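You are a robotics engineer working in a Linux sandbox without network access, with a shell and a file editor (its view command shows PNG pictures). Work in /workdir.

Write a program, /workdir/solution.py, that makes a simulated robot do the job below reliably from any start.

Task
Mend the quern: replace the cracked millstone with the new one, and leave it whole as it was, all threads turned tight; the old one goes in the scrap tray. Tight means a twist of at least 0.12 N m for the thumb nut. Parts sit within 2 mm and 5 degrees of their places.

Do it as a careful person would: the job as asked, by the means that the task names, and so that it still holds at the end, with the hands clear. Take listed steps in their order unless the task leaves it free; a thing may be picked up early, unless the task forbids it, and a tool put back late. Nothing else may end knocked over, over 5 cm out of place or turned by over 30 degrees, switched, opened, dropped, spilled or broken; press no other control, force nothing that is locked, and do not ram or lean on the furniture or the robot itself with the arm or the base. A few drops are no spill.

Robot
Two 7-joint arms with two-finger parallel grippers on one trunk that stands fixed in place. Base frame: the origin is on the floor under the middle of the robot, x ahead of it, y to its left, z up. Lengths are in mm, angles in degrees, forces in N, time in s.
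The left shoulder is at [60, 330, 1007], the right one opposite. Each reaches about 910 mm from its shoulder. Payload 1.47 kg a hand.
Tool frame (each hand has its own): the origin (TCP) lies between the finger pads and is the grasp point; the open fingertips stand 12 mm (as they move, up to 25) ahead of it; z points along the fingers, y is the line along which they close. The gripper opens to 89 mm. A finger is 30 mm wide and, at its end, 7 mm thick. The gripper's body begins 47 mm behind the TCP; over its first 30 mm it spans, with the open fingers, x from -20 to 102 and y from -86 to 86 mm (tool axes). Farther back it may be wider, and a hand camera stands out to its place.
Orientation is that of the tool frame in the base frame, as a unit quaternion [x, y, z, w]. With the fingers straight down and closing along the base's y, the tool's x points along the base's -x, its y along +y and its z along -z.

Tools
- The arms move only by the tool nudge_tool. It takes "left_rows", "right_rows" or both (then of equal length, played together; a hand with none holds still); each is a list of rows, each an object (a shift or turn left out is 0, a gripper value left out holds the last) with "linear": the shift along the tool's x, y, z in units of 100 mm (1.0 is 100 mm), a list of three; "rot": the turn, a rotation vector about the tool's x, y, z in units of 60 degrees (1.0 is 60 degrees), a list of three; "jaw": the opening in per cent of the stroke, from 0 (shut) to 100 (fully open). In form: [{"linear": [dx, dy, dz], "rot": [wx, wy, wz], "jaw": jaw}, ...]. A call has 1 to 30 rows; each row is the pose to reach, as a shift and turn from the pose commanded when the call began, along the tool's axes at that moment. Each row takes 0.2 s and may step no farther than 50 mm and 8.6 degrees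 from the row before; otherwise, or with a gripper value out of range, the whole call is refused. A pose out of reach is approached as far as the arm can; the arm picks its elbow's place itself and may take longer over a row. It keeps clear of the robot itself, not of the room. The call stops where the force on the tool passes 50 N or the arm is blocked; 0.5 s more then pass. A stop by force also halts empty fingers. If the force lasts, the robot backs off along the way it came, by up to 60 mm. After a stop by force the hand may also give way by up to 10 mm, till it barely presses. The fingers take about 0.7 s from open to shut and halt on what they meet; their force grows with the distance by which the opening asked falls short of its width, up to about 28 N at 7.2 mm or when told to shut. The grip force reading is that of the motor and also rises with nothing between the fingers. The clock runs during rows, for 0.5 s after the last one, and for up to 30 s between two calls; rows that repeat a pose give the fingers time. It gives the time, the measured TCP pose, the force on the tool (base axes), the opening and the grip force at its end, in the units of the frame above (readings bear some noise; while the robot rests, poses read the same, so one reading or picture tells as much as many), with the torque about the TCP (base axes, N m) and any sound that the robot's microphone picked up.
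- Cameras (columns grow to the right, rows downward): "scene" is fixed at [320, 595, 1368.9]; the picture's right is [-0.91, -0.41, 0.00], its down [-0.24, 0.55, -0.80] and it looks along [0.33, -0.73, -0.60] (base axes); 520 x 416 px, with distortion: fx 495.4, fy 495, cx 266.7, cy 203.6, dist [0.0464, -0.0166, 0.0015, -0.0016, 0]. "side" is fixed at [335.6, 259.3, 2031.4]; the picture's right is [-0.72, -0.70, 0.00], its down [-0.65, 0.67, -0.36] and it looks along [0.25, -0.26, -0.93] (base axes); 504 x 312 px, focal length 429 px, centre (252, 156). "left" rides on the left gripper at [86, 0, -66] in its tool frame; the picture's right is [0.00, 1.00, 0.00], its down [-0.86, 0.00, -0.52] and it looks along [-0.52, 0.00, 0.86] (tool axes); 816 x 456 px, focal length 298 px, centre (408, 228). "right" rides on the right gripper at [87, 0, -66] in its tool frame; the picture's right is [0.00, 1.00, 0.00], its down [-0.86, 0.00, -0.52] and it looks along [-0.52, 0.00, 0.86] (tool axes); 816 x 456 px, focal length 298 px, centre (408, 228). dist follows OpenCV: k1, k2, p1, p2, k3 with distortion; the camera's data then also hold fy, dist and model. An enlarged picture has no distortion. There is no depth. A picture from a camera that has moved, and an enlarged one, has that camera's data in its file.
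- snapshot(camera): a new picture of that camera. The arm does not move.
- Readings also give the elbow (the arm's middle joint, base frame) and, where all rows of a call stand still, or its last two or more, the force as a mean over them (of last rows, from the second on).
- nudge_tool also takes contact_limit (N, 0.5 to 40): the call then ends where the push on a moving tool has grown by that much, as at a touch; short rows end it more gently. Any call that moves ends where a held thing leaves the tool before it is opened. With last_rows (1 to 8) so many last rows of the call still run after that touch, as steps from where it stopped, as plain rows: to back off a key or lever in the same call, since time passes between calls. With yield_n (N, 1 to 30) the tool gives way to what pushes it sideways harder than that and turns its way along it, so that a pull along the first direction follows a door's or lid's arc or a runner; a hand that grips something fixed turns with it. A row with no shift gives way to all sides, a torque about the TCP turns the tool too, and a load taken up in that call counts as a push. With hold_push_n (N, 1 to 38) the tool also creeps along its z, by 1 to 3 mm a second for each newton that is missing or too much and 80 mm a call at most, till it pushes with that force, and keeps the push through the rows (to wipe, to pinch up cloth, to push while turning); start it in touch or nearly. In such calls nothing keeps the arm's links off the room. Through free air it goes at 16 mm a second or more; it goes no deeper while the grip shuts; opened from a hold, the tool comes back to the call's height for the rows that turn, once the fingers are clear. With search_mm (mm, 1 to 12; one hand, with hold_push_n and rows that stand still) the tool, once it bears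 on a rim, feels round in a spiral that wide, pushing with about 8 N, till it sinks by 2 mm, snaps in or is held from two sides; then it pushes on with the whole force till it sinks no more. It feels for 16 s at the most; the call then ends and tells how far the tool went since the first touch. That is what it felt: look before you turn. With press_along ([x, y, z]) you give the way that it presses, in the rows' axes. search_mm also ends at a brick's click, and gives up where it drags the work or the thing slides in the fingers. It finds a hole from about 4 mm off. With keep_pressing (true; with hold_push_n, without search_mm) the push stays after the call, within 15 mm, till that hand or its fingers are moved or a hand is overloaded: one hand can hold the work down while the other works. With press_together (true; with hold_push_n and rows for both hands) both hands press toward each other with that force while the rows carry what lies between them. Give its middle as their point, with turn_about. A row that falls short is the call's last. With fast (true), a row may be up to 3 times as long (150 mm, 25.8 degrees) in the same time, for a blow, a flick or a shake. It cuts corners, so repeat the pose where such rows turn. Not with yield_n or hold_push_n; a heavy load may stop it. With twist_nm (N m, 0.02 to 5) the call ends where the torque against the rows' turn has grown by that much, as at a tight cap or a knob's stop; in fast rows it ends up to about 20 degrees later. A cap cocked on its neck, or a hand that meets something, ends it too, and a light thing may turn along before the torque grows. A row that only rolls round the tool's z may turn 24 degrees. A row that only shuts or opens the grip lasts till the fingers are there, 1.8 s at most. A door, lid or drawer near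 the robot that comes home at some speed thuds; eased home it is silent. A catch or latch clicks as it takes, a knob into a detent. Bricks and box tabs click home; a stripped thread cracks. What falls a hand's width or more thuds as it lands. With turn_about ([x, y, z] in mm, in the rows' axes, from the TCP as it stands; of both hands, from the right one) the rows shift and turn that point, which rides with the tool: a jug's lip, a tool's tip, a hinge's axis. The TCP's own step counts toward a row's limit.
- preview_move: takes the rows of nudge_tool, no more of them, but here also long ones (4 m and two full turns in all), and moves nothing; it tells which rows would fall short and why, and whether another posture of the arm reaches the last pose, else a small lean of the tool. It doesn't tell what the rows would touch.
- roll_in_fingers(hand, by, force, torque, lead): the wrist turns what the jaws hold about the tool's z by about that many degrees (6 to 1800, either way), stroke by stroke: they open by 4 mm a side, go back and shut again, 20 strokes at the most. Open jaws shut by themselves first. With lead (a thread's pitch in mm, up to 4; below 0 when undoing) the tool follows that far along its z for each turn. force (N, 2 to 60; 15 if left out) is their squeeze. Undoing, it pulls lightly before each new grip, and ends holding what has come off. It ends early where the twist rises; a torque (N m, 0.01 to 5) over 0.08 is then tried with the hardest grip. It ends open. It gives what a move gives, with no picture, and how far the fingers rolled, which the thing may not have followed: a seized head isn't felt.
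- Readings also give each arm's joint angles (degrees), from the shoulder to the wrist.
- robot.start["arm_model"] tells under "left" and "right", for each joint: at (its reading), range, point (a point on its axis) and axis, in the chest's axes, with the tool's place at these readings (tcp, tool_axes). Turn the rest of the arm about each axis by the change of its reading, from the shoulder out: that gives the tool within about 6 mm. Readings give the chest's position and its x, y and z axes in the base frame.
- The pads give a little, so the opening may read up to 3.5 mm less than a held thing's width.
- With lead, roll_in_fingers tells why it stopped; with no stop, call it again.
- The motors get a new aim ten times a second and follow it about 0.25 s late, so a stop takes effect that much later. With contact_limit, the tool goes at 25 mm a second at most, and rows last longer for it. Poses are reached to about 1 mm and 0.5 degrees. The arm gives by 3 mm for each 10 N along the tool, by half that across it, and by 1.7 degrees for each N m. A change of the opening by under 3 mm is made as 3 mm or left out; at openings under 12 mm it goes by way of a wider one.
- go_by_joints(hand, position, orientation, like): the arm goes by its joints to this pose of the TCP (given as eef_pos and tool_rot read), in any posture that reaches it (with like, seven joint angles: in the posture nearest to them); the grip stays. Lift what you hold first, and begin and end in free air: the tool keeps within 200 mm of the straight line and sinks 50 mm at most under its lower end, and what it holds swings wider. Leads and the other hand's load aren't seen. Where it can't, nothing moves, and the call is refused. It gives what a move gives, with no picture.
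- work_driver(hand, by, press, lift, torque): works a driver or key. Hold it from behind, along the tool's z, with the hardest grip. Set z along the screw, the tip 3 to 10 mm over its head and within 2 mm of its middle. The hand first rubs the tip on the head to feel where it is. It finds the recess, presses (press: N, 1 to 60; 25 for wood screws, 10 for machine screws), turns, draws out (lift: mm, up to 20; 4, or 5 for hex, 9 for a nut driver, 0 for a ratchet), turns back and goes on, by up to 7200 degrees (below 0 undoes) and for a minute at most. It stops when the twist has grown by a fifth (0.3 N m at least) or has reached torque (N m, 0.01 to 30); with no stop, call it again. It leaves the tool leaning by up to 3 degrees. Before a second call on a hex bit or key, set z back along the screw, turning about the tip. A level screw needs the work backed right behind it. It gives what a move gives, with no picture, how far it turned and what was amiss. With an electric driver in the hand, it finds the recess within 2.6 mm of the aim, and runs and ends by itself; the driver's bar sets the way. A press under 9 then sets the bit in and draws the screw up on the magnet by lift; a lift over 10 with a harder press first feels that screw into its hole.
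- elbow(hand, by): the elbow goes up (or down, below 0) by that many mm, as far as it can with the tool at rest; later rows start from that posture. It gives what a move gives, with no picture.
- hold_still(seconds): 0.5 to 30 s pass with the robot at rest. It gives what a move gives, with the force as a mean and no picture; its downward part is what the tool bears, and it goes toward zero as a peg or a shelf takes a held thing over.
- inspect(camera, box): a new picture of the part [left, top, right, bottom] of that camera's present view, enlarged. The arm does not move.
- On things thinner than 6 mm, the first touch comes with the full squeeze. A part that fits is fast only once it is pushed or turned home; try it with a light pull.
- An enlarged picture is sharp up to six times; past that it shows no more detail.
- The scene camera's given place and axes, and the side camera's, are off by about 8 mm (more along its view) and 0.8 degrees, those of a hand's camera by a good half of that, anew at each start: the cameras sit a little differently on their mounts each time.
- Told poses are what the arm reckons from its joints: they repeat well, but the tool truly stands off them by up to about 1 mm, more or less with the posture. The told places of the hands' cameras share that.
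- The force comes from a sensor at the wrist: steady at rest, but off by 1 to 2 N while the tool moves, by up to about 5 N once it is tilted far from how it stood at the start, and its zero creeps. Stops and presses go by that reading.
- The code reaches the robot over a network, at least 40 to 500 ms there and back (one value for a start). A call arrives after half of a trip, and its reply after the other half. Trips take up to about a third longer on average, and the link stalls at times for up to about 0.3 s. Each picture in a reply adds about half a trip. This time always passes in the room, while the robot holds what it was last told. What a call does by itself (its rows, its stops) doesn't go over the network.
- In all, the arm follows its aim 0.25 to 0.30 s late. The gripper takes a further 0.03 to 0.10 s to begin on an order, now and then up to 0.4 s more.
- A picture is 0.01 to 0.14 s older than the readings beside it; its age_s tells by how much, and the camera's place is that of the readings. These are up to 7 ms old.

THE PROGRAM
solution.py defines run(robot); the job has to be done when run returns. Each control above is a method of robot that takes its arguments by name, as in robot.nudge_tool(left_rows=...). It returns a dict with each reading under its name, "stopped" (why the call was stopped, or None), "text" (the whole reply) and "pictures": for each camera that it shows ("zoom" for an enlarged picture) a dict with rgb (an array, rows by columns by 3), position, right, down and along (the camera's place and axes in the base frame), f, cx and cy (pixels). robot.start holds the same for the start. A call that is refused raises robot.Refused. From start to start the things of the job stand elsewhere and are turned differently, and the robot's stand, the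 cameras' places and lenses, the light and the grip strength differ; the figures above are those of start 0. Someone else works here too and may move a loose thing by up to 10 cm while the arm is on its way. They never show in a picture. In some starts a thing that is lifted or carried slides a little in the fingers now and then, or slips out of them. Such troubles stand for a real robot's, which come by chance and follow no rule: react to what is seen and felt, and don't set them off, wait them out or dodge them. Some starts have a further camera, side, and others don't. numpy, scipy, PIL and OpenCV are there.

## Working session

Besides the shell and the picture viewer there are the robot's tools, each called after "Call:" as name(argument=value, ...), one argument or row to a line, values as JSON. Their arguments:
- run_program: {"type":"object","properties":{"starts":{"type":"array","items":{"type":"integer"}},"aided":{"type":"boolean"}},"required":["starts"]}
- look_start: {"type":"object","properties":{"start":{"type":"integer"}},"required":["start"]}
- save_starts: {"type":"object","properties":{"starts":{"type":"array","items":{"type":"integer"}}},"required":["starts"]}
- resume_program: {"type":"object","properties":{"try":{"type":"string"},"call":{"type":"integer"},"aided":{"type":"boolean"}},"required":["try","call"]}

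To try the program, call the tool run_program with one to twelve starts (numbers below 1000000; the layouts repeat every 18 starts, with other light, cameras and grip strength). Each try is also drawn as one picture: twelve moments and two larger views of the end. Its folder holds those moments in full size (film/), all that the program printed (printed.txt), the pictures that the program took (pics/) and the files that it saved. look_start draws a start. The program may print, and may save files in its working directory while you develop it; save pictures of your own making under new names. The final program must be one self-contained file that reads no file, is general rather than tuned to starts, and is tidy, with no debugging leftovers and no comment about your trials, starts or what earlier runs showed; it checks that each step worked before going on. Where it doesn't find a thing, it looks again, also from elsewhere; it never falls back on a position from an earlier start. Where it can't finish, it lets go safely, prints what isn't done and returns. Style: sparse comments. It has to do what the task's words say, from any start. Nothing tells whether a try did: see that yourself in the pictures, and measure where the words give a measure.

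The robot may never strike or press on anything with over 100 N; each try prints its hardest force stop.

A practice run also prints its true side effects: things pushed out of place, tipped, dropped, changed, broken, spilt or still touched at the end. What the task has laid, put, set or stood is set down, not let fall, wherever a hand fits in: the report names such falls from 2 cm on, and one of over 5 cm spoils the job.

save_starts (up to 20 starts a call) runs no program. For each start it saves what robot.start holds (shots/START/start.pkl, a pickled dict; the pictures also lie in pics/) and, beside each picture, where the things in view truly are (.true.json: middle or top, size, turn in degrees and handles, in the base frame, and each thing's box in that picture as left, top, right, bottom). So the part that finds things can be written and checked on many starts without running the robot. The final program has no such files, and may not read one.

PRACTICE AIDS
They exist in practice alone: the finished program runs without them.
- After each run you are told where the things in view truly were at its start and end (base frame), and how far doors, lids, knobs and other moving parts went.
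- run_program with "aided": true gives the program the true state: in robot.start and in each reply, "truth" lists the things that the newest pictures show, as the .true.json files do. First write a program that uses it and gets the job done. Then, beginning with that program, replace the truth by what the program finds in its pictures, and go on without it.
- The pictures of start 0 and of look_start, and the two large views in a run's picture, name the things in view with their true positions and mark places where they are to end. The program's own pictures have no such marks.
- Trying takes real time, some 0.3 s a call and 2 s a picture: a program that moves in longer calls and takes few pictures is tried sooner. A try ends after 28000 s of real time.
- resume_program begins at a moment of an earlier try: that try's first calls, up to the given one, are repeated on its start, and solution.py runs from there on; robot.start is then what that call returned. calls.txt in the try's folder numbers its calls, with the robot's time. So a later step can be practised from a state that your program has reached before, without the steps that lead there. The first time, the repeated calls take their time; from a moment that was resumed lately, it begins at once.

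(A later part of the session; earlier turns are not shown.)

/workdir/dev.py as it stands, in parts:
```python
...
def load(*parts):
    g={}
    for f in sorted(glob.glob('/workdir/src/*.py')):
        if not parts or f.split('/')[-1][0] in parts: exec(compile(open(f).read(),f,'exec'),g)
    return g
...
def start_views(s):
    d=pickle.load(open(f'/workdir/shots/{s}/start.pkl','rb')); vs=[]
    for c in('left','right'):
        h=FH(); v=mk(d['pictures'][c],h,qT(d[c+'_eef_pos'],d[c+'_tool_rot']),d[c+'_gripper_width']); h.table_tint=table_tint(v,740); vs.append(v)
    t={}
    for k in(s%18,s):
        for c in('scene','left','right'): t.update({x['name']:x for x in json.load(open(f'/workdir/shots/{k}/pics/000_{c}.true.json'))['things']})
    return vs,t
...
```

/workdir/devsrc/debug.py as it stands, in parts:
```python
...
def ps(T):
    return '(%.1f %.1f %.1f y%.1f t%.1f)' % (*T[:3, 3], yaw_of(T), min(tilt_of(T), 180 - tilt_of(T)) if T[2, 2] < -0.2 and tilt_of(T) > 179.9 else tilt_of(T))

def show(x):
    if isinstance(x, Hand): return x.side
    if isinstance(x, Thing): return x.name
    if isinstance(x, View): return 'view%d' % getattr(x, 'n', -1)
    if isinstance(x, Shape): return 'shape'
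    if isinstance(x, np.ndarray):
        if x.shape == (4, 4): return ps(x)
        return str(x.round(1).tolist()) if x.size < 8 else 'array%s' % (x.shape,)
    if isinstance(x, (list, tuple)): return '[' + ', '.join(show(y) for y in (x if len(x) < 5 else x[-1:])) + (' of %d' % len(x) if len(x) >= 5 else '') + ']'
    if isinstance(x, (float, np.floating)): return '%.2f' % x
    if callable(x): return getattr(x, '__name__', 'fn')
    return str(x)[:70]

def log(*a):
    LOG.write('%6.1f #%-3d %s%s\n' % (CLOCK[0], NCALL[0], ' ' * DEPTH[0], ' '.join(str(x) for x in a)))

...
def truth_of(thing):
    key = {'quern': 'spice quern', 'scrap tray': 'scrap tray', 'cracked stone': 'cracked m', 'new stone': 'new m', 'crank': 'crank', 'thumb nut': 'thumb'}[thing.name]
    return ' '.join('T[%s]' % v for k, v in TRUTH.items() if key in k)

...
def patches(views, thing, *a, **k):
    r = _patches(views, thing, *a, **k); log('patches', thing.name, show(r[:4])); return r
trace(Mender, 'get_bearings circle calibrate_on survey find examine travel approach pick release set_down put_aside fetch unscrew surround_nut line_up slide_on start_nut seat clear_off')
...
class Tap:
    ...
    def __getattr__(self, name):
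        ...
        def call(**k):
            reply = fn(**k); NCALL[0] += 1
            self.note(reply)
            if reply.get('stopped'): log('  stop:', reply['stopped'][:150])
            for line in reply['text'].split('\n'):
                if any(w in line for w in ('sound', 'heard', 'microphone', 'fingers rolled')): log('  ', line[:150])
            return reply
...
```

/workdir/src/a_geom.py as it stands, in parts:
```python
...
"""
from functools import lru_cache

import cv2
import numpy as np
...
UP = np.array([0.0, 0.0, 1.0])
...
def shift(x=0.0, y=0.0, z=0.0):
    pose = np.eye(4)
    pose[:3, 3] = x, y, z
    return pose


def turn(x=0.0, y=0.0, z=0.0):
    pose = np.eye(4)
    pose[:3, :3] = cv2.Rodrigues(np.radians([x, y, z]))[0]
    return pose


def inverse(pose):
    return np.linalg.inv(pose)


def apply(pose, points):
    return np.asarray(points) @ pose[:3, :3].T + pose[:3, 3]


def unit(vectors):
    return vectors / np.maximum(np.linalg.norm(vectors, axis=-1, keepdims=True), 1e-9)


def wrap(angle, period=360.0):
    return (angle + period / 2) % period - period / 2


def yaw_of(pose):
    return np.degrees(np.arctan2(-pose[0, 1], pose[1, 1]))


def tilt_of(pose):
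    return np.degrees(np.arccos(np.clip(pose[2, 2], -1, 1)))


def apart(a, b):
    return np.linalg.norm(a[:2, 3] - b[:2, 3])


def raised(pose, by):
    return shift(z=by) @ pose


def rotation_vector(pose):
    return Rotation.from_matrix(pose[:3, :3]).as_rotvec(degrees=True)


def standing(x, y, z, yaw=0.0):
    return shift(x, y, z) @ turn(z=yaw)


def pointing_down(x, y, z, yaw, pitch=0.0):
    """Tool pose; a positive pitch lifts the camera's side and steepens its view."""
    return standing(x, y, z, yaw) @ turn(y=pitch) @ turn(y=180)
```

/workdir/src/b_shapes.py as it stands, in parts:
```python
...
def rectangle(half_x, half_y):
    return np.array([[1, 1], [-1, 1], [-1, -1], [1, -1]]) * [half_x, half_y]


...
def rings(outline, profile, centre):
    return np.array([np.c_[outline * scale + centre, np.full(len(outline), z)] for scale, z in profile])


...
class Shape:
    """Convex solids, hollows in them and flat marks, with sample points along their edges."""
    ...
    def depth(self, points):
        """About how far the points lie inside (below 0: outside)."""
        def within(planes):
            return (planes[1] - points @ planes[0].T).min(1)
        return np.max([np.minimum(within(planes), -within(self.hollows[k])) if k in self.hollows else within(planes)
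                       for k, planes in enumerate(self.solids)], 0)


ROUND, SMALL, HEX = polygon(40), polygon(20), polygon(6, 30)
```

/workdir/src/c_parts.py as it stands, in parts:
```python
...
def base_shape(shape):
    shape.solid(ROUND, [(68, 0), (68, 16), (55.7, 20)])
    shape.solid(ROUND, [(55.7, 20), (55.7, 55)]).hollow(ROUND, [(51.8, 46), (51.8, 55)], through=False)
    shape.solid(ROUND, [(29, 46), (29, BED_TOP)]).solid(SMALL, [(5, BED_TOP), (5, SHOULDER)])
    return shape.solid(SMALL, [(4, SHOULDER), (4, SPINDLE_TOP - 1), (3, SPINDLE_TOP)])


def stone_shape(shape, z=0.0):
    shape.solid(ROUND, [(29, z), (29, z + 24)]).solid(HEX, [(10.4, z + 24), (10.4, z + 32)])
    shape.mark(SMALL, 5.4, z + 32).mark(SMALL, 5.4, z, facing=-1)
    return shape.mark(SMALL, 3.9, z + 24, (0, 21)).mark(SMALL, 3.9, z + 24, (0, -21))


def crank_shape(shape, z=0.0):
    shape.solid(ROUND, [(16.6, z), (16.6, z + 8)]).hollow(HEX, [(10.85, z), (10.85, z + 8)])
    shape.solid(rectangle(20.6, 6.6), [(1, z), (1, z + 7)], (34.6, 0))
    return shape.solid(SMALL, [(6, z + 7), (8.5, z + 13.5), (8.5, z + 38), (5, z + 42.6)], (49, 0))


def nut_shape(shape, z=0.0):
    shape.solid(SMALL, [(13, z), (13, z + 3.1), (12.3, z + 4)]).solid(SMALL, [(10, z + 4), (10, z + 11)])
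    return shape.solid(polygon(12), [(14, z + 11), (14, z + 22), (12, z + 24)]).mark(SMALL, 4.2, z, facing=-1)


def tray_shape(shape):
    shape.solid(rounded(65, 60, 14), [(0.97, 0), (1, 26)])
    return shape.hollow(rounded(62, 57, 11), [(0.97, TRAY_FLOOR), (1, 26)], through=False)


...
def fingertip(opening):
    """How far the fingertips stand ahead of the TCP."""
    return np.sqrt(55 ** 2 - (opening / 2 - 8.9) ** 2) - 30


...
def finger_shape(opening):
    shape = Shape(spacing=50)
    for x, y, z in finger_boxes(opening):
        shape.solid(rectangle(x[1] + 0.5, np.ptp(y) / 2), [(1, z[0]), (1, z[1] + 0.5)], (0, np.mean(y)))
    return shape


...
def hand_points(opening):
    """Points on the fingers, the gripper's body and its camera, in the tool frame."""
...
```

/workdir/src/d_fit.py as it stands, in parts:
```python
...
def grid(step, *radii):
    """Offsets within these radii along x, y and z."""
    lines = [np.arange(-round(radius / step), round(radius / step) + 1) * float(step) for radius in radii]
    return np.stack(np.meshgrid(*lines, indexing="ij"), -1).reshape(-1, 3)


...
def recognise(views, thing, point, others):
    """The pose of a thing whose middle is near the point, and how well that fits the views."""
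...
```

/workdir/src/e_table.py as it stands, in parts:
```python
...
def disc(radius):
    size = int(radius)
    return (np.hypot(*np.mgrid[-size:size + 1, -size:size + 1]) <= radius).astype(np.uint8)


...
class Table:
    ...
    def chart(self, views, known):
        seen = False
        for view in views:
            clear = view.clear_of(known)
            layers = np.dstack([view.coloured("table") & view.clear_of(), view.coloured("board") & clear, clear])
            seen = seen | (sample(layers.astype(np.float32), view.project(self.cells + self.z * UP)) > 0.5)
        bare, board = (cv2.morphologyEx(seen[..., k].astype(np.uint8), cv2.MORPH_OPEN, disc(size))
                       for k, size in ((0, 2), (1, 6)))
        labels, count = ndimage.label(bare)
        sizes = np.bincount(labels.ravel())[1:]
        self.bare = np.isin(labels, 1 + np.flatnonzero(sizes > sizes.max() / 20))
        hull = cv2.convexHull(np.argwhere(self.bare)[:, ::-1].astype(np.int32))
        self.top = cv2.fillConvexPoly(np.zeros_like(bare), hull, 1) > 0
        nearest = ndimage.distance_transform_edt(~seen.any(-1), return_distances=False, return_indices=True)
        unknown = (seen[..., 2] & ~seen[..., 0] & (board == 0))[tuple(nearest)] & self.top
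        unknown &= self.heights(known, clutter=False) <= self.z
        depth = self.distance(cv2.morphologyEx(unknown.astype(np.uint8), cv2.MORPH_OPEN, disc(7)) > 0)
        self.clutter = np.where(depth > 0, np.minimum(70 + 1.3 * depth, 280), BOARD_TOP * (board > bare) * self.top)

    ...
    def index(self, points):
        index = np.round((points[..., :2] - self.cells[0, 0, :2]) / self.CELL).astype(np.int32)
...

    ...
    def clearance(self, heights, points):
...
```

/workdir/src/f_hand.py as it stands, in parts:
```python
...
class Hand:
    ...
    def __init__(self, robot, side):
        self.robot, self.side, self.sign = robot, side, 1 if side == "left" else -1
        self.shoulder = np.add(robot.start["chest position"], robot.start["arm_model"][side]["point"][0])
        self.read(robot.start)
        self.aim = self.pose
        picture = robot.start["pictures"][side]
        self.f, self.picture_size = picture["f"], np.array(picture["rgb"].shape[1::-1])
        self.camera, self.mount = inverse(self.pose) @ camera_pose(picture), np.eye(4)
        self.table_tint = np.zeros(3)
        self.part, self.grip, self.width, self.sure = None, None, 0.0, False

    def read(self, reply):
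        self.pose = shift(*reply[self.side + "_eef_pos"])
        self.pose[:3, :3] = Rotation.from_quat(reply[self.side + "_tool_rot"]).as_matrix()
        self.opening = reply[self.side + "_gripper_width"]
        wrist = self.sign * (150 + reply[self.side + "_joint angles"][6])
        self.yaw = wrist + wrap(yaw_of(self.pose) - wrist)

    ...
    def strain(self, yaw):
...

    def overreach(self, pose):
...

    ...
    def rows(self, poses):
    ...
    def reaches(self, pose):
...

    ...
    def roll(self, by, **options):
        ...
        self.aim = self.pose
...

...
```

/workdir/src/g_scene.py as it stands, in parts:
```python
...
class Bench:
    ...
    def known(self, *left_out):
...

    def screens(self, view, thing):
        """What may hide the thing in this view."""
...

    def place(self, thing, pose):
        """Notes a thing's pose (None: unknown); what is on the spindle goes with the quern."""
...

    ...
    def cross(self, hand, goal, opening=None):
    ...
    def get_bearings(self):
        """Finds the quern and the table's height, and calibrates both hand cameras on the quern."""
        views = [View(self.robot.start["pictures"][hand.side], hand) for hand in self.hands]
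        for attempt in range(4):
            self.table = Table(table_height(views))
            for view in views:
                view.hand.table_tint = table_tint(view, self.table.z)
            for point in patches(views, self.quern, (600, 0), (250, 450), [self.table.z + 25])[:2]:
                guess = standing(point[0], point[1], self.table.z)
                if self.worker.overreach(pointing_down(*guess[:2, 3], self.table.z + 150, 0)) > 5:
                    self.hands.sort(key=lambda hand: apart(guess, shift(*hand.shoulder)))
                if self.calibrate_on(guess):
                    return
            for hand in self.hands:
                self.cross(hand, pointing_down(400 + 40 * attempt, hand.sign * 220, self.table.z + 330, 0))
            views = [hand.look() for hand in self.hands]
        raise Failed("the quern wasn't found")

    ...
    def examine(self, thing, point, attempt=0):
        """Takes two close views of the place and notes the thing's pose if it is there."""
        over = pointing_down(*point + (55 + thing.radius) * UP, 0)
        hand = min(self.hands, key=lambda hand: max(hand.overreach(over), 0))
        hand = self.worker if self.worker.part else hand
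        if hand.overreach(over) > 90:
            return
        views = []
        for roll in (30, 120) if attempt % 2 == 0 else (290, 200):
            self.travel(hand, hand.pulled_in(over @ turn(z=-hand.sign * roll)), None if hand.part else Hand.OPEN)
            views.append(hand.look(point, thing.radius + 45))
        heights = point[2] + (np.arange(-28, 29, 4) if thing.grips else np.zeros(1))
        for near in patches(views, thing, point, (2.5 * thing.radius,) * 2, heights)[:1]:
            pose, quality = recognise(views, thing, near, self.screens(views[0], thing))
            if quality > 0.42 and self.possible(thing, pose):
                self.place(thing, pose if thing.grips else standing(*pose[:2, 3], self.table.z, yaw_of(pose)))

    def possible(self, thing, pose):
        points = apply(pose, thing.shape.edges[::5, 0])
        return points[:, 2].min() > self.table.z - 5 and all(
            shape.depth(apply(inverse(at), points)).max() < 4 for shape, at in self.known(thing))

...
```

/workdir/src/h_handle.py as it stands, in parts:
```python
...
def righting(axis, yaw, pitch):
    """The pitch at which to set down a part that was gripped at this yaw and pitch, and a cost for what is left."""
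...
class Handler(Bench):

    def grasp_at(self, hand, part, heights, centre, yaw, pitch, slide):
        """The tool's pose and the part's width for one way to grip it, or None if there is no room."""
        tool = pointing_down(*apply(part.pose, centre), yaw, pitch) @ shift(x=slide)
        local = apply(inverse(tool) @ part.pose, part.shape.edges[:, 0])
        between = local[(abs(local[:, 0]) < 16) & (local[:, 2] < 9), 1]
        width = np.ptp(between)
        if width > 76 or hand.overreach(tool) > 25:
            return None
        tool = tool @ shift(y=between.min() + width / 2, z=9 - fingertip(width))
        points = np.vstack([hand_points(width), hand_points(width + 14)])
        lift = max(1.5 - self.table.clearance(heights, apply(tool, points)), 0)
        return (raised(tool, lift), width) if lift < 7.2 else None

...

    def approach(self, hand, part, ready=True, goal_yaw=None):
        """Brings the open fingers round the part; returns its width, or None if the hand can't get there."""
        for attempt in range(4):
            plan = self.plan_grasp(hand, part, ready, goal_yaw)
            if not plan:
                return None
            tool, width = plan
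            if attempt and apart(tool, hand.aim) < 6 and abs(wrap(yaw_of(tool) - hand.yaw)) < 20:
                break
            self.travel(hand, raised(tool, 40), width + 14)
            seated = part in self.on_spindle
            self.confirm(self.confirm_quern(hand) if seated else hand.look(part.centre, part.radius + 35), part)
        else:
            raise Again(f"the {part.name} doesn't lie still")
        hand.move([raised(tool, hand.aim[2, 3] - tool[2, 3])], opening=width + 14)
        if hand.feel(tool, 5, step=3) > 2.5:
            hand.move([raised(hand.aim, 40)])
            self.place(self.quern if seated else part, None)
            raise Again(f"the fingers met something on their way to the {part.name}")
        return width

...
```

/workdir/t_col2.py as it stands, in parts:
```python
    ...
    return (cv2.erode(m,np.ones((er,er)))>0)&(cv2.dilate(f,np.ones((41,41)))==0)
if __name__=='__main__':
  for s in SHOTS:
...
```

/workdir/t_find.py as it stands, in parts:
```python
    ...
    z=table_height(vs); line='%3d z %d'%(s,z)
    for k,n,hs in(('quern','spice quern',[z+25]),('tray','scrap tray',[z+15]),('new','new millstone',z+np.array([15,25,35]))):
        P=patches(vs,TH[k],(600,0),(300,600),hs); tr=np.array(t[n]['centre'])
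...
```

View /workdir/v/a.png

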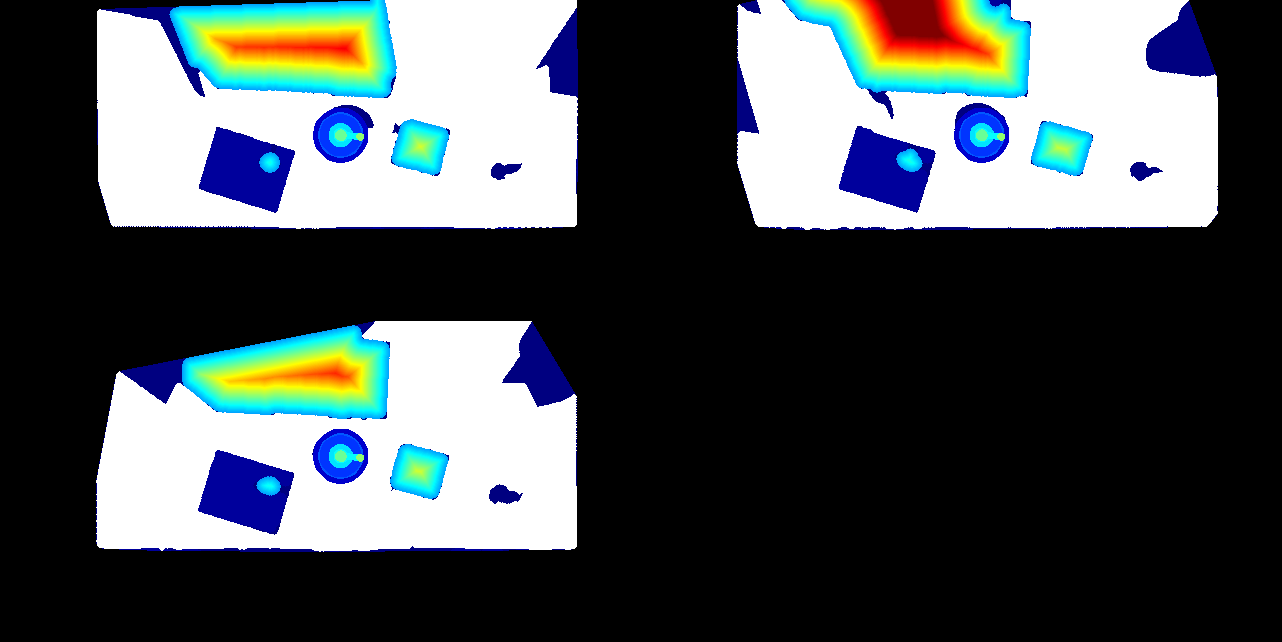

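```bash
cd /workdir && cat > fake.py <<'EOF'
"""Kinematic stand-in for the robot: catches logic errors only."""
import sys,os,json,glob,pickle,copy
import numpy as np, cv2
from scipy.spatial.transform import Rotation
g={}
for f in sorted(glob.glob('/workdir/src/[abc]*.py')): exec(open(f).read(),g)
globals().update({k:v for k,v in g.items() if k[0]!='_'})
_solid,_hollow,_mark=Shape.solid,Shape.hollow,Shape.mark
def solid(s,o,p,centre=(0,0)):
    s.__dict__.setdefault('R',[]).append([rings(o,p,centre),None,True]); return _solid(s,o,p,centre)
def hollow(s,o,p,through=True):
    s.R[-1][1:]=rings(o,p,(0,0)),through; return _hollow(s,o,p,through)
def mark(s,o,scale,z,centre=(0,0),facing=1):
    s.__dict__.setdefault('M',[]).append(rings(o,[(scale,z+0.15*facing)],centre)[0]); return _mark(s,o,scale,z,centre,facing)
Shape.solid,Shape.hollow,Shape.mark=solid,hollow,mark
REL=np.eye(4); REL[:3]=np.array([[0,1,0],[-.8552,0,-.5182],[-.5182,0,.8552],[86,0,-66]]).T
REL[:3,:3]=Rotation.from_matrix(REL[:3,:3]).as_matrix()
class Obj:
    def __init__(s,name,shape,pose,cols): s.name,s.shape,s.pose,s.cols=name,shape,pose,cols; s.pts=shape.edges[::2,0]; s.rad=np.linalg.norm(s.pts,axis=1).max()
def faces(o):
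    for k,(r,h,thru) in enumerate(o.shape.R):
        c=o.cols[min(k,len(o.cols)-1)]
        for ring in (r,h):
            if ring is not None:
                for a in range(len(ring)-1):
                    for i in range(ring.shape[1]): yield [ring[a,i-1],ring[a,i],ring[a+1,i],ring[a+1,i-1]],None,c
        yield r[0],(h[0] if h is not None and thru else None),c
        yield r[-1],(h[-1] if h is not None else None),c
        if h is not None and not thru: yield h[0],None,c
    for m in getattr(o.shape,'M',[]): yield m,None,(50,40,30)
def render(objs,cam,f,cx,cy,rng,W=816,H=456):
    im=np.empty((H,W,3),np.float32); im[:]=(190,140,50); iz=np.zeros((H,W),np.float32); back=inverse(cam); L=back[:3,:3]@unit(np.array([.3,.5,.8]))
    for o in objs:
        T=back@o.pose
        for P,Hh,c in faces(o):
            P=apply(T,P); n=unit(np.cross(P[1]-P[0],P[2]-P[0])); d=n@P[0]
            if P[:,2].max()<8 or abs(d)<1e-3: continue
            if P[:,2].min()<8:
                Q=[]
                for a,b in zip(P,np.roll(P,-1,0)):
                    if a[2]>=8: Q.append(a)
                    if (a[2]>=8)!=(b[2]>=8): Q.append(a+(b-a)*(8-a[2])/(b[2]-a[2]))
                P=np.array(Q)
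            u=P[:,:2]/P[:,2:]*f+[cx-.5,cy-.5]; lo=np.maximum(np.floor(u.min(0)),0).astype(int); hi=np.minimum(np.ceil(u.max(0))+1,[W,H]).astype(int)
            if (hi<=lo).any(): continue
            m=np.zeros((hi[1]-lo[1],hi[0]-lo[0]),np.uint8); cv2.fillConvexPoly(m,np.round(np.clip((u-lo)*16,-1e8,1e8)).astype(np.int32),1,8,4)
            if Hh is not None:
                q=apply(T,Hh); cv2.fillConvexPoly(m,np.round((q[:,:2]/np.maximum(q[:,2:],1)*f+[cx-.5,cy-.5]-lo)*16).astype(np.int32),0,8,4)
            z=((np.arange(lo[0],hi[0])+.5-cx)/f*n[0])[None]+((np.arange(lo[1],hi[1])+.5-cy)/f*n[1])[:,None]+n[2]; z=np.clip(z/d,1/P[:,2].max(),1/P[:,2].min())
            sl=slice(lo[1],hi[1]),slice(lo[0],hi[0]); m=(m>0)&(z>iz[sl]); iz[sl][m]=z[m]; im[sl][m]=np.array(c)*(0.55+0.55*max(-np.sign(d)*n@L,0))
    return np.clip(cv2.GaussianBlur(im,(0,0),.8)+rng.normal(0,2,im.shape),0,255).astype(np.uint8)
class Refused(Exception): pass
class Fake:
    Refused=Refused
    def __init__(s,start,slip=0.0,move=0.0,seed=0):
        s.rng=np.random.default_rng(start+1000*seed); s.t=0; s.slip,s.move=slip,move; s.events=[]
        t={}
        for k in (start%18,start%18+108,start%18+90):
            for f in glob.glob(f'/workdir/shots/{k}/pics/*.true.json'): t.update({x['name']:x for x in json.load(open(f))['things']})
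        at=lambda n,z:standing(*t[n]['centre'][:2],z,t[n]['yaw']); Q=at('spice quern',740); s.yaw0=yaw_of(Q)
        box=lambda a,b,h:Shape(8).solid(rectangle(a,b),[(1,0),(1,h)]); front=min(Q[0,3],t['quern parts board']['centre'][0],t['scrap tray']['centre'][0])-150
        O=lambda *a:Obj(*a)
        s.o={o.name:o for o in [O('quern',base_shape(Shape()),Q,[(60,50,45),(75,38,22),(160,140,110),(170,170,165)]),O('tray',tray_shape(Shape(3)),at('scrap tray',740),[(238,230,224)]),
            O('old',stone_shape(Shape()),Q@shift(z=66),[(140,100,60)]),O('new',stone_shape(Shape()),at('new millstone',748),[(215,200,180)]),
            O('crank',crank_shape(Shape()),Q@shift(z=90),[(150,35,22),(150,35,22),(200,140,55)]),O('nut',nut_shape(Shape(1)),Q@shift(z=99),[(200,155,35)]),
            O('board',box(80,100,8),at('quern parts board',740)@turn(z=90),[(238,212,140)]),O('jar',Shape(4).solid(SMALL,[(28,0),(28,74)]),at('cherry jar',740),[(90,40,30)]),
            O('card',box(4,210,300),shift(max(Q[0,3],t['scrap tray']['centre'][0]-20,t['quern parts board']['centre'][0])+135,130,742)@turn(y=30),[(222,210,195)]),O('table',box(350,600,30),shift(front+350,-40,710),[(160,178,152)])]}
        d=pickle.load(open(f'/workdir/shots/{start%18}/start.pkl','rb')); s.h={}
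        for side in('left','right'):
            T=shift(*d[side+'_eef_pos'])@turn(y=180); s.h[side]=dict(T=T,cmd=T,w=88.7,held=None,grip=None,yaw=0.0,sign=1 if side=='left' else -1,mount=shift(*s.rng.normal(0,3.5,3))@turn(*s.rng.normal(0,.25,3)))
        s.thread=0.0; s.tight=True
        s.start=s.reply(); s.start.update({'chest position':d['chest position'],'arm_model':d['arm_model'],'pictures':{c:s.picture(c) for c in s.h}})
    def note(s,*a): s.events.append(a); print('   [%.0f]'%s.t,*a)
    def reply(s,stop=None):
        r=dict(stopped=stop,text='',time_s=s.t)
        for k,h in s.h.items():
            r[k+'_eef_pos']=h['T'][:3,3].tolist(); r[k+'_tool_rot']=Rotation.from_matrix(h['T'][:3,:3]).as_quat().tolist(); r[k+'_gripper_width']=h['w']
            r[k+'_joint angles']=[0]*6+[h['yaw']*h['sign']-150]; r[k+'_force']=[0,0,0]
        names=dict(quern='spice quern',tray='scrap tray',old='cracked m',new='new m',crank='crank',nut='thumb')
        r['truth']=[dict(name=n,centre=s.o[k].pose[:3,3].round(1).tolist(),foot_top_z=[0],yaw=round(yaw_of(s.o[k].pose)),tilt=round(tilt_of(s.o[k].pose))) for k,n in names.items()]
        return r
    def picture(s,side,box=(0,0,816,456)):
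        h=s.h[side]; k=816/(box[2]-box[0]); f,cx,cy=298*k,(408-box[0])*k,(228-box[1])*k; told=h['T']@REL
        rgb=render(list(s.o.values())+[Obj('f',finger_shape(h['w']),h['T'],[(22,20,18)])],told@h['mount'],f,cx,cy,s.rng)
        return dict(rgb=rgb,f=f,cx=cx,cy=cy,right=told[:3,0],down=told[:3,1],along=told[:3,2],position=told[:3,3])
    def snapshot(s,camera): return dict(stopped=None,text='',pictures={camera:s.picture(camera)})
    def inspect(s,camera,box): return dict(stopped=None,text='',pictures={'zoom':s.picture(camera,box)})
    def hold_still(s,seconds): s.t+=seconds; return s.reply()
    def threaded(s,o,pose):
        Q=s.o['quern'].pose
        return o.name in('old','new','crank','nut') and apart(pose,Q)<(5 if o.name=='crank' else .9) and tilt_of(pose)<3.5 and pose[2,3]<860
    def hits(s,pts,skip=(),tol=.3):
        for o in s.o.values():
            if o.name not in skip:
                q=apply(inverse(o.pose),pts); q=q[np.linalg.norm(q,axis=1)<o.rad+1]
                if len(q) and o.shape.depth(q).max()>tol: return o.name
    def part_hits(s,o,pose):
        Q=s.o['quern'].pose; skip=[o.name]
        if s.threaded(o,pose):
            z=pose[2,3]-740
            if o.name=='nut': return 'thread' if z<99+(8 if s.thread is None else s.thread)-.3 else None
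            if o.name=='crank':
                st=[x for x in(s.o['old'],s.o['new']) if s.threaded(x,x.pose)]
                if st and z<98 and (apart(pose,Q)>.6 or abs(wrap(yaw_of(pose)-yaw_of(st[0].pose),60))>4): return 'hex'
                return 'seat' if z<(89.7 if st else 66) else None
            return 'seat' if z<65.7 else None
        if o.shape.depth(apply(inverse(pose)@Q,[[0,0,109],[0,0,104]])).max()>.2: return 'spindle'
        return s.hits(apply(pose,o.pts),skip)
    def blocked(s,h,T):
        o=h['held']; other=[x for x in s.h.values() if x is not h][0]
        if np.linalg.norm(other['T'][:3,3]-T[:3,3])<150: return 'other hand'
        return s.hits(apply(T,hand_points(round(h['w']))),[o.name] if o else []) or (o and s.part_hits(o,T@h['grip']))
    def far(s,h,T,yaw):
        gap=T[:3,3]-247*T[:3,2]-[60,330*h['sign'],1007]
        return np.hypot(*gap[:2])-78-np.sqrt(max(635**2-gap[2]**2,0))>0 or not -35<yaw*h['sign']<335
    def put(s,h,T):
        h['yaw']+=wrap(yaw_of(T)-h['yaw']); h['T']=T
        if h['held']: h['held'].pose=T@h['grip']
    def settle(s,o):
        tilt=tilt_of(o.pose); z0=apply(o.pose,o.pts)[:,2].min()
        if o.name=='nut' and s.threaded(o,o.pose):
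            s.thread=min(o.pose[2,3]-839,8) if s.thread is None else s.thread; o.pose=standing(*s.o['quern'].pose[:2,3],839+s.thread,yaw_of(o.pose)); return
        goal=0 if tilt<35 else {'nut':92,'crank':80}.get(o.name,90) if tilt<135 or o.name=='crank' else 180 if o.name=='nut' else 157
        ax=unit(np.cross(UP,o.pose[:3,2])+[1e-9,0,0]); c=apply(o.pose,[0,0,12]); o.pose=shift(*c)@turn(*ax*(goal-tilt))@shift(*-c)@o.pose
        if s.threaded(o,o.pose): o.pose[:2,3]=s.o['quern'].pose[:2,3]
        for _ in range(300):
            if not s.part_hits(o,o.pose): break
            o.pose=raised(o.pose,.5)
        for step in(3,.25):
            while not s.part_hits(o,raised(o.pose,-step)) and o.pose[2,3]>0: o.pose=raised(o.pose,-step)
        o.pose=raised(o.pose,.15); fall=z0-apply(o.pose,o.pts)[:,2].min()
        if fall>6 or goal: s.note(o.name,'fell %.0f, tilt %.0f -> %d'%(fall,tilt,goal))
    def drop(s,h):
        o,h['held'],h['w']=h['held'],None,0.0; s.note('SLIP',o.name)
        if o.name=='nut': s.thread=None
        if s.threaded(o,o.pose) and o.name!='nut': return s.settle(o)
        for _ in range(50):
            P=standing(*o.pose[:2,3]+s.rng.normal(0,35,2),775,s.rng.uniform(0,360))@turn(y=s.rng.choice([0,0,90,180]))@turn(z=s.rng.uniform(0,360))
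            if not s.hits(grid(6,36,36,0)+[*P[:2,3],760],[o.name]) and s.hits(P[None,:3,3]-[30,0,50]): break
        o.pose=P; s.settle(o)
    def jaws(s,h,want):
        if h['held']:
            if want>h['w']+2: o,h['held']=h['held'],None; h['w']=want; s.settle(o)
            return
        if want<h['w']:
            for o in [s.o[n] for n in('nut','crank','old','new')]:
                q=apply(inverse(h['T'])@o.pose,o.shape.edges[:,0]); q=q[(abs(q[:,0])<15)&(q[:,2]>-25)&(abs(q[:,1])<h['w']/2+1)]
                if len(q): q=q[q[:,2]<fingertip(min(np.ptp(q[:,1]),88))]
                if len(q)>3 and np.ptp(q[:,1])>want:
                    h['w']=np.ptp(q[:,1])-1; h['held']=o; mid=(q[:,1].max()+q[:,1].min())/2
                    if not s.threaded(o,o.pose): h['grip']=shift(y=-mid)@inverse(h['T'])@o.pose; o.pose=h['T']@h['grip']
                    else: h['T']=h['T']@shift(y=mid); h['grip']=inverse(h['T'])@o.pose
                    return
        h['w']=want
    def poses(s,h,rows,about=(0,0,0),check=True):
        if not 1<=len(rows)<=30: raise Refused('row count %d'%len(rows))
        last=np.eye(4)
        for r in rows:
            P=shift(*about)@shift(*np.array(r.get('linear',[0,0,0]))*100)@turn(*np.array(r.get('rot',[0,0,0]))*60)@shift(*-np.array(about)); d=inverse(last)@P; last=P
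            if check and (np.linalg.norm(d[:3,3])>50 or np.linalg.norm(rotation_vector(d))>8.6 or not 0<=r.get('jaw',0)<=100): raise Refused('row too long %s %s'%(d[:3,3],rotation_vector(d)))
            yield h['cmd']@P,r.get('jaw')
    def preview_move(s,**k):
        (key,rows),=k.items(); h=s.h[key[:-5]]; yaw=h['yaw']; bad=False
        for T,_ in s.poses(h,rows,check=False): yaw+=wrap(yaw_of(T)-yaw); bad|=s.far(h,T,yaw)
        return dict(stopped=None,text='would fall short' if bad else 'every row is in reach')
    def nudge_tool(s,left_rows=None,right_rows=None,contact_limit=None,hold_push_n=None,search_mm=None,turn_about=(0,0,0),**k):
        h=s.h['left' if left_rows else 'right']; rows=left_rows or right_rows; stop=None; Ps=list(s.poses(h,rows,turn_about)); s.t+=.2*len(rows)+.7; Q=s.o['quern'].pose
        if hold_push_n:
            for T,_ in Ps: s.put(h,T)
            o=h['held']
            if search_mm and o and apart(o.pose,Q)<search_mm+1: s.put(h,shift(*(Q-o.pose)[:2,3])@h['T']); s.t+=3
            if o and o.name=='nut' and not search_mm and s.threaded(o,o.pose): s.thread=(8 if s.thread is None else s.thread)-.3
            while not s.blocked(h,raised(h['T'],-.2)): s.put(h,raised(h['T'],-.2))
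            h['cmd']=h['T']; return s.reply()
        noise=shift(*s.rng.normal(0,.3,3)) if any('linear' in r for r in rows) else np.eye(4)
        for T,jaw in Ps:
            if jaw is not None: s.jaws(h,jaw*.887)
            if len(rows)==1 and 'linear' not in rows[0]: break
            if s.far(h,T,h['yaw']+wrap(yaw_of(T)-h['yaw'])): continue
            A=h['T']; d=inverse(A)@noise@T; n=int(np.linalg.norm(d[:3,3])/(.3 if contact_limit and np.linalg.norm(d[:3,3])<4 else 8))+1; was=s.blocked(h,A)
            for i in range(1,n+1):
                B=A@shift(*d[:3,3]*i/n)@turn(*rotation_vector(d)*i/n); what=s.blocked(h,B)
                if what and not(B[2,3]>=h['T'][2,3]-.7 and what in('hex','seat','thread','spindle') and not contact_limit) and not (was and d[2,3]<0):
                    stop='the force on the tool changed by as much as was asked' if contact_limit else 'passed its limit'
                    if not contact_limit: s.note('COLLISION with',what,B[:3,3].round())
                    break
                s.put(h,B)
            if stop: break
            o=h['held']
            if o and o.name=='nut' and not s.threaded(o,o.pose): s.thread=None
            if o and d[2,3]**2+d[0,3]**2+d[1,3]**2>25 and s.rng.random()<s.slip: s.drop(h); stop='the held thing left the tool'; break
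            if s.rng.random()<s.move and h['T'][2,3]>950:
                n=s.rng.choice(['new','tray','nut','crank']); o=s.o[n]; P=shift(*s.rng.uniform(-60,60,2))@o.pose
                if o.pose[2,3]<760 and all(x['held'] is not o for x in s.h.values()) and not s.hits(apply(raised(P,9 if n!='tray' else 1),o.pts),[n]) and not(n=='tray' and s.o['old'].pose[2,3]<750):
                    o.pose=P; s.note('MOVED',n); n=='tray' or s.settle(o)
        h['cmd']=h['T'] if stop or np.linalg.norm((T-h['T'])[:3,3])>3 else T
        return s.reply(stop)
    def roll_in_fingers(s,hand,by,force=15,lead=0,torque=None):
        h=s.h[hand]; o=s.o['nut']; s.t+=abs(by)/40; stop=None
        if s.thread is None or apart(h['T'],o.pose)>5 or abs(h['T'][2,3]-o.pose[2,3]-17)>6: s.note('ROLL on nothing'); return s.reply()
        new=np.clip(s.thread-by/360*1.25,0,8); dz=new-s.thread; s.thread=new; s.tight=new==0; o.pose=raised(o.pose,dz); s.put(h,raised(h['T'],dz)); h['cmd']=h['T']; h['w']=36
        if new==0: stop='the twist at the wrist rose to the torque asked for'
        if new==8: s.jaws(h,0); stop='it has come off its thread and is still held'
        return s.reply(stop)
    def verdict(s):
        Q=s.o['quern'].pose; o=s.o; on=lambda n,z:apart(o[n].pose,Q)<1 and abs(o[n].pose[2,3]-740-z)<1
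        return dict(new=on('new',66),crank=on('crank',90),nut=on('nut',99) and s.tight,old=apart(o['old'].pose,o['tray'].pose)<30 and o['old'].pose[2,3]<760,yaw=round(wrap(yaw_of(o['crank'].pose)-s.yaw0),1),t=round(s.t))
if __name__=='__main__':
    start=int(sys.argv[1]); a=[float(x) for x in sys.argv[2:]]+[0,0,0]; d=f'/workdir/runs/f{start}_{int(a[2])}'; os.system(f'rm -rf {d}; mkdir -p {d}'); os.chdir(d)
    ns={}
    for f in sorted(glob.glob('/workdir/src/*.py'))+['/workdir/devsrc/debug.py']: exec(compile(open(f).read(),f,'exec'),ns)
    r=Fake(start,a[0],a[1],int(a[2])); ns['run'](r); v=r.verdict(); print('VERDICT',start,'OK' if all(v[k] for k in('new','crank','nut','old')) else 'FAIL',v)
EOF
python3 - <<'EOF'
import re
s=open('/workdir/src/g_scene.py').read()
old=s[s.index("        heights = point[2] + (np.arange(-28"):s.index("    def possible")]
new='''        heights = point[2] + (np.arange(-28, 29, 4) if thing.grips else np.zeros(1))
        closer = patches(views, thing, point, (2.5 * thing.radius,) * 2, heights)[:1] if thing.grips else []
        for near in closer + [point]:
            pose, quality = recognise(views, thing, near, self.screens(views[0], thing))
            if quality > 0.45 and self.possible(thing, pose):
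                return self.place(thing, pose if thing.grips else standing(*pose[:2, 3], self.table.z, yaw_of(pose)))

'''
s=s.replace(old,new); open('/workdir/src/g_scene.py','w').write(s)
s=open('/workdir/src/e_table.py').read()
s=s.replace("cv2.MORPH_OPEN, disc(7)) > 0)","cv2.MORPH_OPEN, disc(4)) > 0)")
open('/workdir/src/e_table.py','w').write(s)
s=open('/workdir/devsrc/debug.py').read()
s=s.replace("str(x.round(1).tolist())","str(x.astype(float).round(1).tolist())").replace("(x if len(x) < 5 else x[-1:])) + (' of %d' % len(x) if len(x) >= 5 else '')","(x if len(x) < 3 else x[-1:])) + (' of %d' % len(x) if len(x) >= 3 else '')")
s=s.replace("""    return '(%.1f %.1f %.1f y%.1f t%.1f)' % (*T[:3, 3], yaw_of(T), min(tilt_of(T), 180 - tilt_of(T)) if T[2, 2] < -0.2 and tilt_of(T) > 179.9 else tilt_of(T))""",
"""    return '(%.1f %.1f %.1f y%.1f t%.1f)' % (*T[:3, 3], yaw_of(T), tilt_of(T)) if T is not None else 'None'""")
s=s.replace("log('patches', thing.name, show(r[:4]))","log('patches', thing.name, [p.round().tolist() for p in r[:4]])")
s=s.replace("reply['stopped'][:150]","reply['stopped'][:110]")
open('/workdir/devsrc/debug.py','w').write(s)
EOF
export OMP_NUM_THREADS=1 OPENBLAS_NUM_THREADS=1; time python3 fake.py 3 2>&1 | tail -20
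```

```text
Done: find the new stone.
   [162] ROLL on nothing
   [215] ROLL on nothing
   [268] ROLL on nothing
   [320] ROLL on nothing
   [373] ROLL on nothing
   [425] ROLL on nothing
   [478] ROLL on nothing
   [531] ROLL on nothing
Stopped: the thumb nut doesn't come off. Not done: take off the thumb nut; take off the crank; put the cracked stone in the scrap tray; fit the new stone; fit the crank; screw the thumb nut tight.
VERDICT 3 FAIL {'new': np.False_, 'crank': np.True_, 'nut': True, 'old': np.False_, 'yaw': np.float64(0.0), 't': 536}
real	0m38.107s
user	0m37.205s
sys	0m0.758s
```

```bash
cd /workdir && grep -n "STEP take_off_nut" -A32 runs/f3_0/log.txt | cut -c1-170
```

```text
141: 103.5 #55  ==== STEP take_off_nut [('right', [-6.74, -1.0, -2.32, 0.85, -0.03, 0.02]), ('left', [6.9, -8.91, 2.2, -0.07, -0.06, -0.06])]
142- 103.5 #55  fetch(thumb nut, right, hold=False)
143- 103.5 #55   unscrew()
144- 103.5 #55    surround_nut()
145- 103.5 #55     approach(right, thumb nut)
146- 103.5 #56       reaches(right, (682.0 -50.0 879.5 y-34.1 t180.0)) -> True  
147- 103.5 #56      plan_grasp(right, thumb nut, True, None) -> [(682.0 -50.0 879.5 y-34.1 t180.0), 28.00]  
148- 103.5 #56      travel(right, (682.0 -50.0 919.5 y-34.1 t180.0), 42.00)
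149- 105.0 #57       move(left, [(607.5 120.2 901.8 y120.0 t180.0)], 20) ->  at (607.4 120.3 902.1 y120.0 t180.0) w88.7 
150- 108.5 #58       move(left, [(400.0 360.0 1059.7 y30.0 t180.0) of 13], 37, None) ->  at (399.8 359.7 1060.0 y30.0 t180.0) w88.7 
151- 112.2 #59       move(right, [(682.0 -50.0 919.5 y-34.1 t180.0) of 14], 37, 42.00) ->  at (681.9 -50.3 919.7 y-34.1 t180.0) w42.0 
152- 112.2 #60      look(right, [682.0, -50.0, 824.7], 72) -> view23  
153- 112.2 #60      confirm(view23, quern)
154- 112.2 #60       match [view23] (682.1 -50.0 739.7 y-94.1 t0.0) 0.79
155- 112.2 #60       confirm -> None (682.1 -50.0 739.7 y-94.1 t0.0) T[@112 [682.0, -50.0, 740.0] foot 0 y-94 t0]
156- 112.2 #60      confirm(view23, thumb nut)
157- 112.2 #60       match [view23] (681.7 -49.8 839.1 y-94.6 t0.3) 0.77
158- 112.2 #60       confirm -> None (681.7 -49.8 839.1 y-94.6 t0.3) T[@112 [682.0, -50.0, 839.0] foot 0 y-94 t0]
159- 112.2 #61       reaches(right, (681.8 -49.8 872.9 y-34.6 t180.0)) -> True  
160- 112.2 #61      plan_grasp(right, thumb nut, True, None) -> [(681.8 -49.8 872.9 y-34.6 t180.0), 28.03]  
161- 113.3 #62      move(right, [(681.8 -49.8 919.6 y-34.6 t180.0)], opening=42.03) ->  at (682.3 -49.3 919.3 y-34.6 t180.0) w42.0 
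162- 117.4 #63       move(right, [(681.8 -49.8 872.9 y-34.6 t180.0)], 3, contact_limit=5) ->  at (681.3 -50.1 873.1 y-34.6 t180.0) w42.0 
163- 117.4 #63      feel(right, (681.8 -49.8 872.9 y-34.6 t180.0), 5, step=3) -> 0.00 at (681.3 -50.1 873.1 y-34.6 t180.0) w42.0 
164- 117.4 #63      approach -> 28.03 
165- 117.4 #63     surround_nut -> 0.34 
166- 162.4 #64    roll(right, -1800) ->  at (681.3 -50.1 873.1 y-34.6 t180.0) w42.0 
167- 162.4 #64    surround_nut()
168- 162.4 #64     approach(right, thumb nut)
169- 162.4 #65       reaches(right, (681.8 -49.8 872.9 y-34.6 t180.0)) -> True  
170- 162.4 #65      plan_grasp(right, thumb nut, True, None) -> [(681.8 -49.8 872.9 y-34.6 t180.0), 28.03]  
171- 162.4 #65      travel(right, (681.8 -49.8 912.9 y-34.6 t180.0), 42.03)
172- 163.7 #66       move(right, [(681.3 -50.1 906.0 y-34.6 t180.0)], 20) ->  at (681.5 -49.9 905.9 y-34.6 t180.0) w42.0 
173- 165.2 #67       move(right, [(681.8 -49.8 912.9 y-34.6 t180.0) of 3], 37, 42.03) ->  at (682.3 -49.4 912.8 y-34.6 t180.0) w42.0 
```

```bash
cd /workdir && sed -i "s/abs(h\['T'\]\[2,3\]-o.pose\[2,3\]-17)>6/abs(h['T'][2,3]-o.pose[2,3]-34)>6/" fake.py && python3 - <<'EOF'
s=open('/workdir/src/h_handle.py').read()
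old=s[s.index("    def grasp_at"):s.index("    def approach")]
new='''    def grasp_at(self, hand, part, heights, tool):
        """Centres the tool on the part: (how far it had to rise, its pose, the width), or None if there is no room."""
        local = apply(inverse(tool) @ part.pose, part.shape.edges[:, 0])
        between = local[(abs(local[:, 0]) < 16) & (local[:, 2] < 9), 1]
        width = round(np.ptp(between))
        if width > 76 or hand.overreach(tool) > 25:
            return None
        tool = tool @ shift(y=(between.min() + between.max()) / 2, z=9 - fingertip(width))
        points = np.vstack([hand_points(width), hand_points(width + 14)])
        lift = max(1.5 - self.table.clearance(heights, apply(tool, points)), 0)
        return (lift, raised(tool, lift), width) if lift < 7.2 else None

    def grasps(self, hand, part, ready, goal_yaw):
        """Ways to grip the part and their costs. Ready ones take it upright, by its axis; others are to right it."""
        axis, keyed = part.pose[:3, 2], ready and part is self.crank
        first = yaw_of(part.pose) if abs(axis[2]) > 0.98 else np.degrees(np.arctan2(axis[1], axis[0]))
        centres, pitches = (part.grips[:1], [0]) if ready else (part.grips, [0, -15, -28, 20, 40])
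        for centre, offset, pitch in product(centres, range(0, 360, 15), pitches):
            yaw = first + offset
            cost = hand.strain(yaw) + abs(pitch) / 15 + keyed * abs(wrap(offset)) / 12
            if not ready:
                cost += righting(axis, yaw, pitch)[1] + 12 * ((centre is part.grips[0]) != (axis[2] > 0.8))
            elif goal_yaw is not None:
                cost += min(hand.strain(goal_yaw + offset + more) for more in range(0, 360, part.period))
            if not (keyed and abs(wrap(offset, 180)) > 15):
                for slide in (0, 4, -4) if ready else (0, 4, -4, 8, -8):
                    yield cost + abs(slide), pointing_down(*apply(part.pose, centre), yaw, pitch) @ shift(x=slide)

    def plan_grasp(self, hand, part, ready, goal_yaw):
        heights, plans, refused = self.table.heights(self.known(part), margin=2.5), [], []
        for cost, tool in self.grasps(hand, part, ready, goal_yaw):
            plan = self.grasp_at(hand, part, heights, tool)
            if plan:
                plans.append((cost + plan[0], *plan[1:]))
        for _, tool, width in sorted(plans, key=lambda plan: plan[0]):
            if not any(np.allclose(tool[:3, :3], other) for other in refused):
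                if hand.reaches(tool):
                    return tool, width
                refused.append(tool[:3, :3])
        return None

'''
s=s.replace(old,new); open('/workdir/src/h_handle.py','w').write(s)
s=open('/workdir/src/a_geom.py').read()
s=s.replace("from functools import lru_cache\n","from functools import lru_cache\nfrom itertools import product\n"); open('/workdir/src/a_geom.py','w').write(s)
EOF
cat > ff.sh <<'EOF'
#!/bin/bash
# ff.sh "start slip move seed" ...
export OMP_NUM_THREADS=1 OPENBLAS_NUM_THREADS=1; cd /workdir
printf '%s\n' "$@" | xargs -P2 -I{} sh -c 'python3 fake.py {} 2>&1 | grep -v "^Done" | sed "s/np\.\(True\|False\)_/\1/g; s/np.float64//g" | cut -c1-200 | tail -${N:-14} > /tmp/ff_$$.txt; echo "--- {}"; cat /tmp/ff_$$.txt'
EOF
chmod +x ff.sh; time ./ff.sh 3 0
```

```text
--- 0
Traceback (most recent call last):
  File "/workdir/fake.py", line 212, in <module>
    r=Fake(start,a[0],a[1],int(a[2])); ns['run'](r); v=r.verdict(); print('VERDICT',start,'OK' if all(v[k] for k in('new','crank','nut','old')) else 'FAIL',v)
  File "/workdir/fake.py", line 61, in __init__
    box=lambda a,b,h:Shape(8).solid(rectangle(a,b),[(1,0),(1,h)]); front=min(Q[0,3],t['quern parts board']['centre'][0],t['scrap tray']['centre'][0])-150
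                                                                                    ~^^^^^^^^^^^^^^^^^^^^^
KeyError: 'quern parts board'
--- 3
   [393] COLLISION with other hand [557. 169. 932.]
Trying again: the left hand was stopped on its way (passed its limit).
   [408] COLLISION with other hand [557. 169. 932.]
Trying again: the left hand was stopped on its way (passed its limit).
   [422] COLLISION with other hand [556. 170. 932.]
Trying again: the left hand was stopped on its way (passed its limit).
   [437] COLLISION with other hand [556. 169. 932.]
Trying again: the left hand was stopped on its way (passed its limit).
   [452] COLLISION with other hand [557. 168. 933.]
Trying again: the left hand was stopped on its way (passed its limit).
   [466] COLLISION with other hand [557. 169. 933.]
Trying again: the left hand was stopped on its way (passed its limit).
Stopped: too many things went wrong. Not done: fit the new stone; fit the crank; screw the thumb nut tight.
VERDICT 3 FAIL {'new': False, 'crank': False, 'nut': False, 'old': True, 'yaw': (-0.0), 't': 472}
real	0m53.262s
user	0m52.528s
sys	0m1.142s
```

```bash
cd /workdir && grep "STEP fit_new" -A75 -m1 runs/f3_0/log.txt | grep -v "match\|look(\|reaches" | cut -c1-170 | tail -42
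```

```text
 293.1 #126 ==== STEP fit_new_stone [('right', [-6.74, -1.0, -2.32, 0.85, -0.03, 0.02]), ('left', [6.9, -8.91, 2.2, -0.07, -0.06, -0.06])]
 293.1 #126 slide_on(new stone, <lambda>)
 293.1 #126  fetch(new stone, right, -94.22)
 293.1 #126   pick(right, new stone, True, -94.22)
 293.1 #126    approach(right, new stone, True, -94.22)
 293.1 #150     plan_grasp(right, new stone, True, -94.22) -> None  
 293.1 #150    pick -> False 
 293.1 #150   pick(right, new stone, False)
 293.1 #150    approach(right, new stone, False, None)
 293.1 #171     plan_grasp(right, new stone, False, None) -> [(607.3 123.6 773.6 y-31.0 t165.0), 58]  
 293.1 #171     travel(right, (607.3 123.6 813.6 y-31.0 t165.0), 72)
 295.0 #172      move(right, [(644.9 -244.3 908.2 y-94.2 t180.0)], 20) ->  at (644.4 -244.5 908.0 y-94.2 t180.0) w71.0 
 298.7 #173      move(right, [(607.3 123.6 813.6 y-31.0 t165.0) of 12], 37, 72) ->  at (607.0 124.1 814.0 y-31.0 t165.0) w72.0 
 298.7 #174     confirm(view35, new stone)
 298.7 #174      confirm -> None (610.1 122.0 747.7 y73.8 t0.0) T[@299 [610.0, 122.0, 748.0] foot 0 y74 t0]
```

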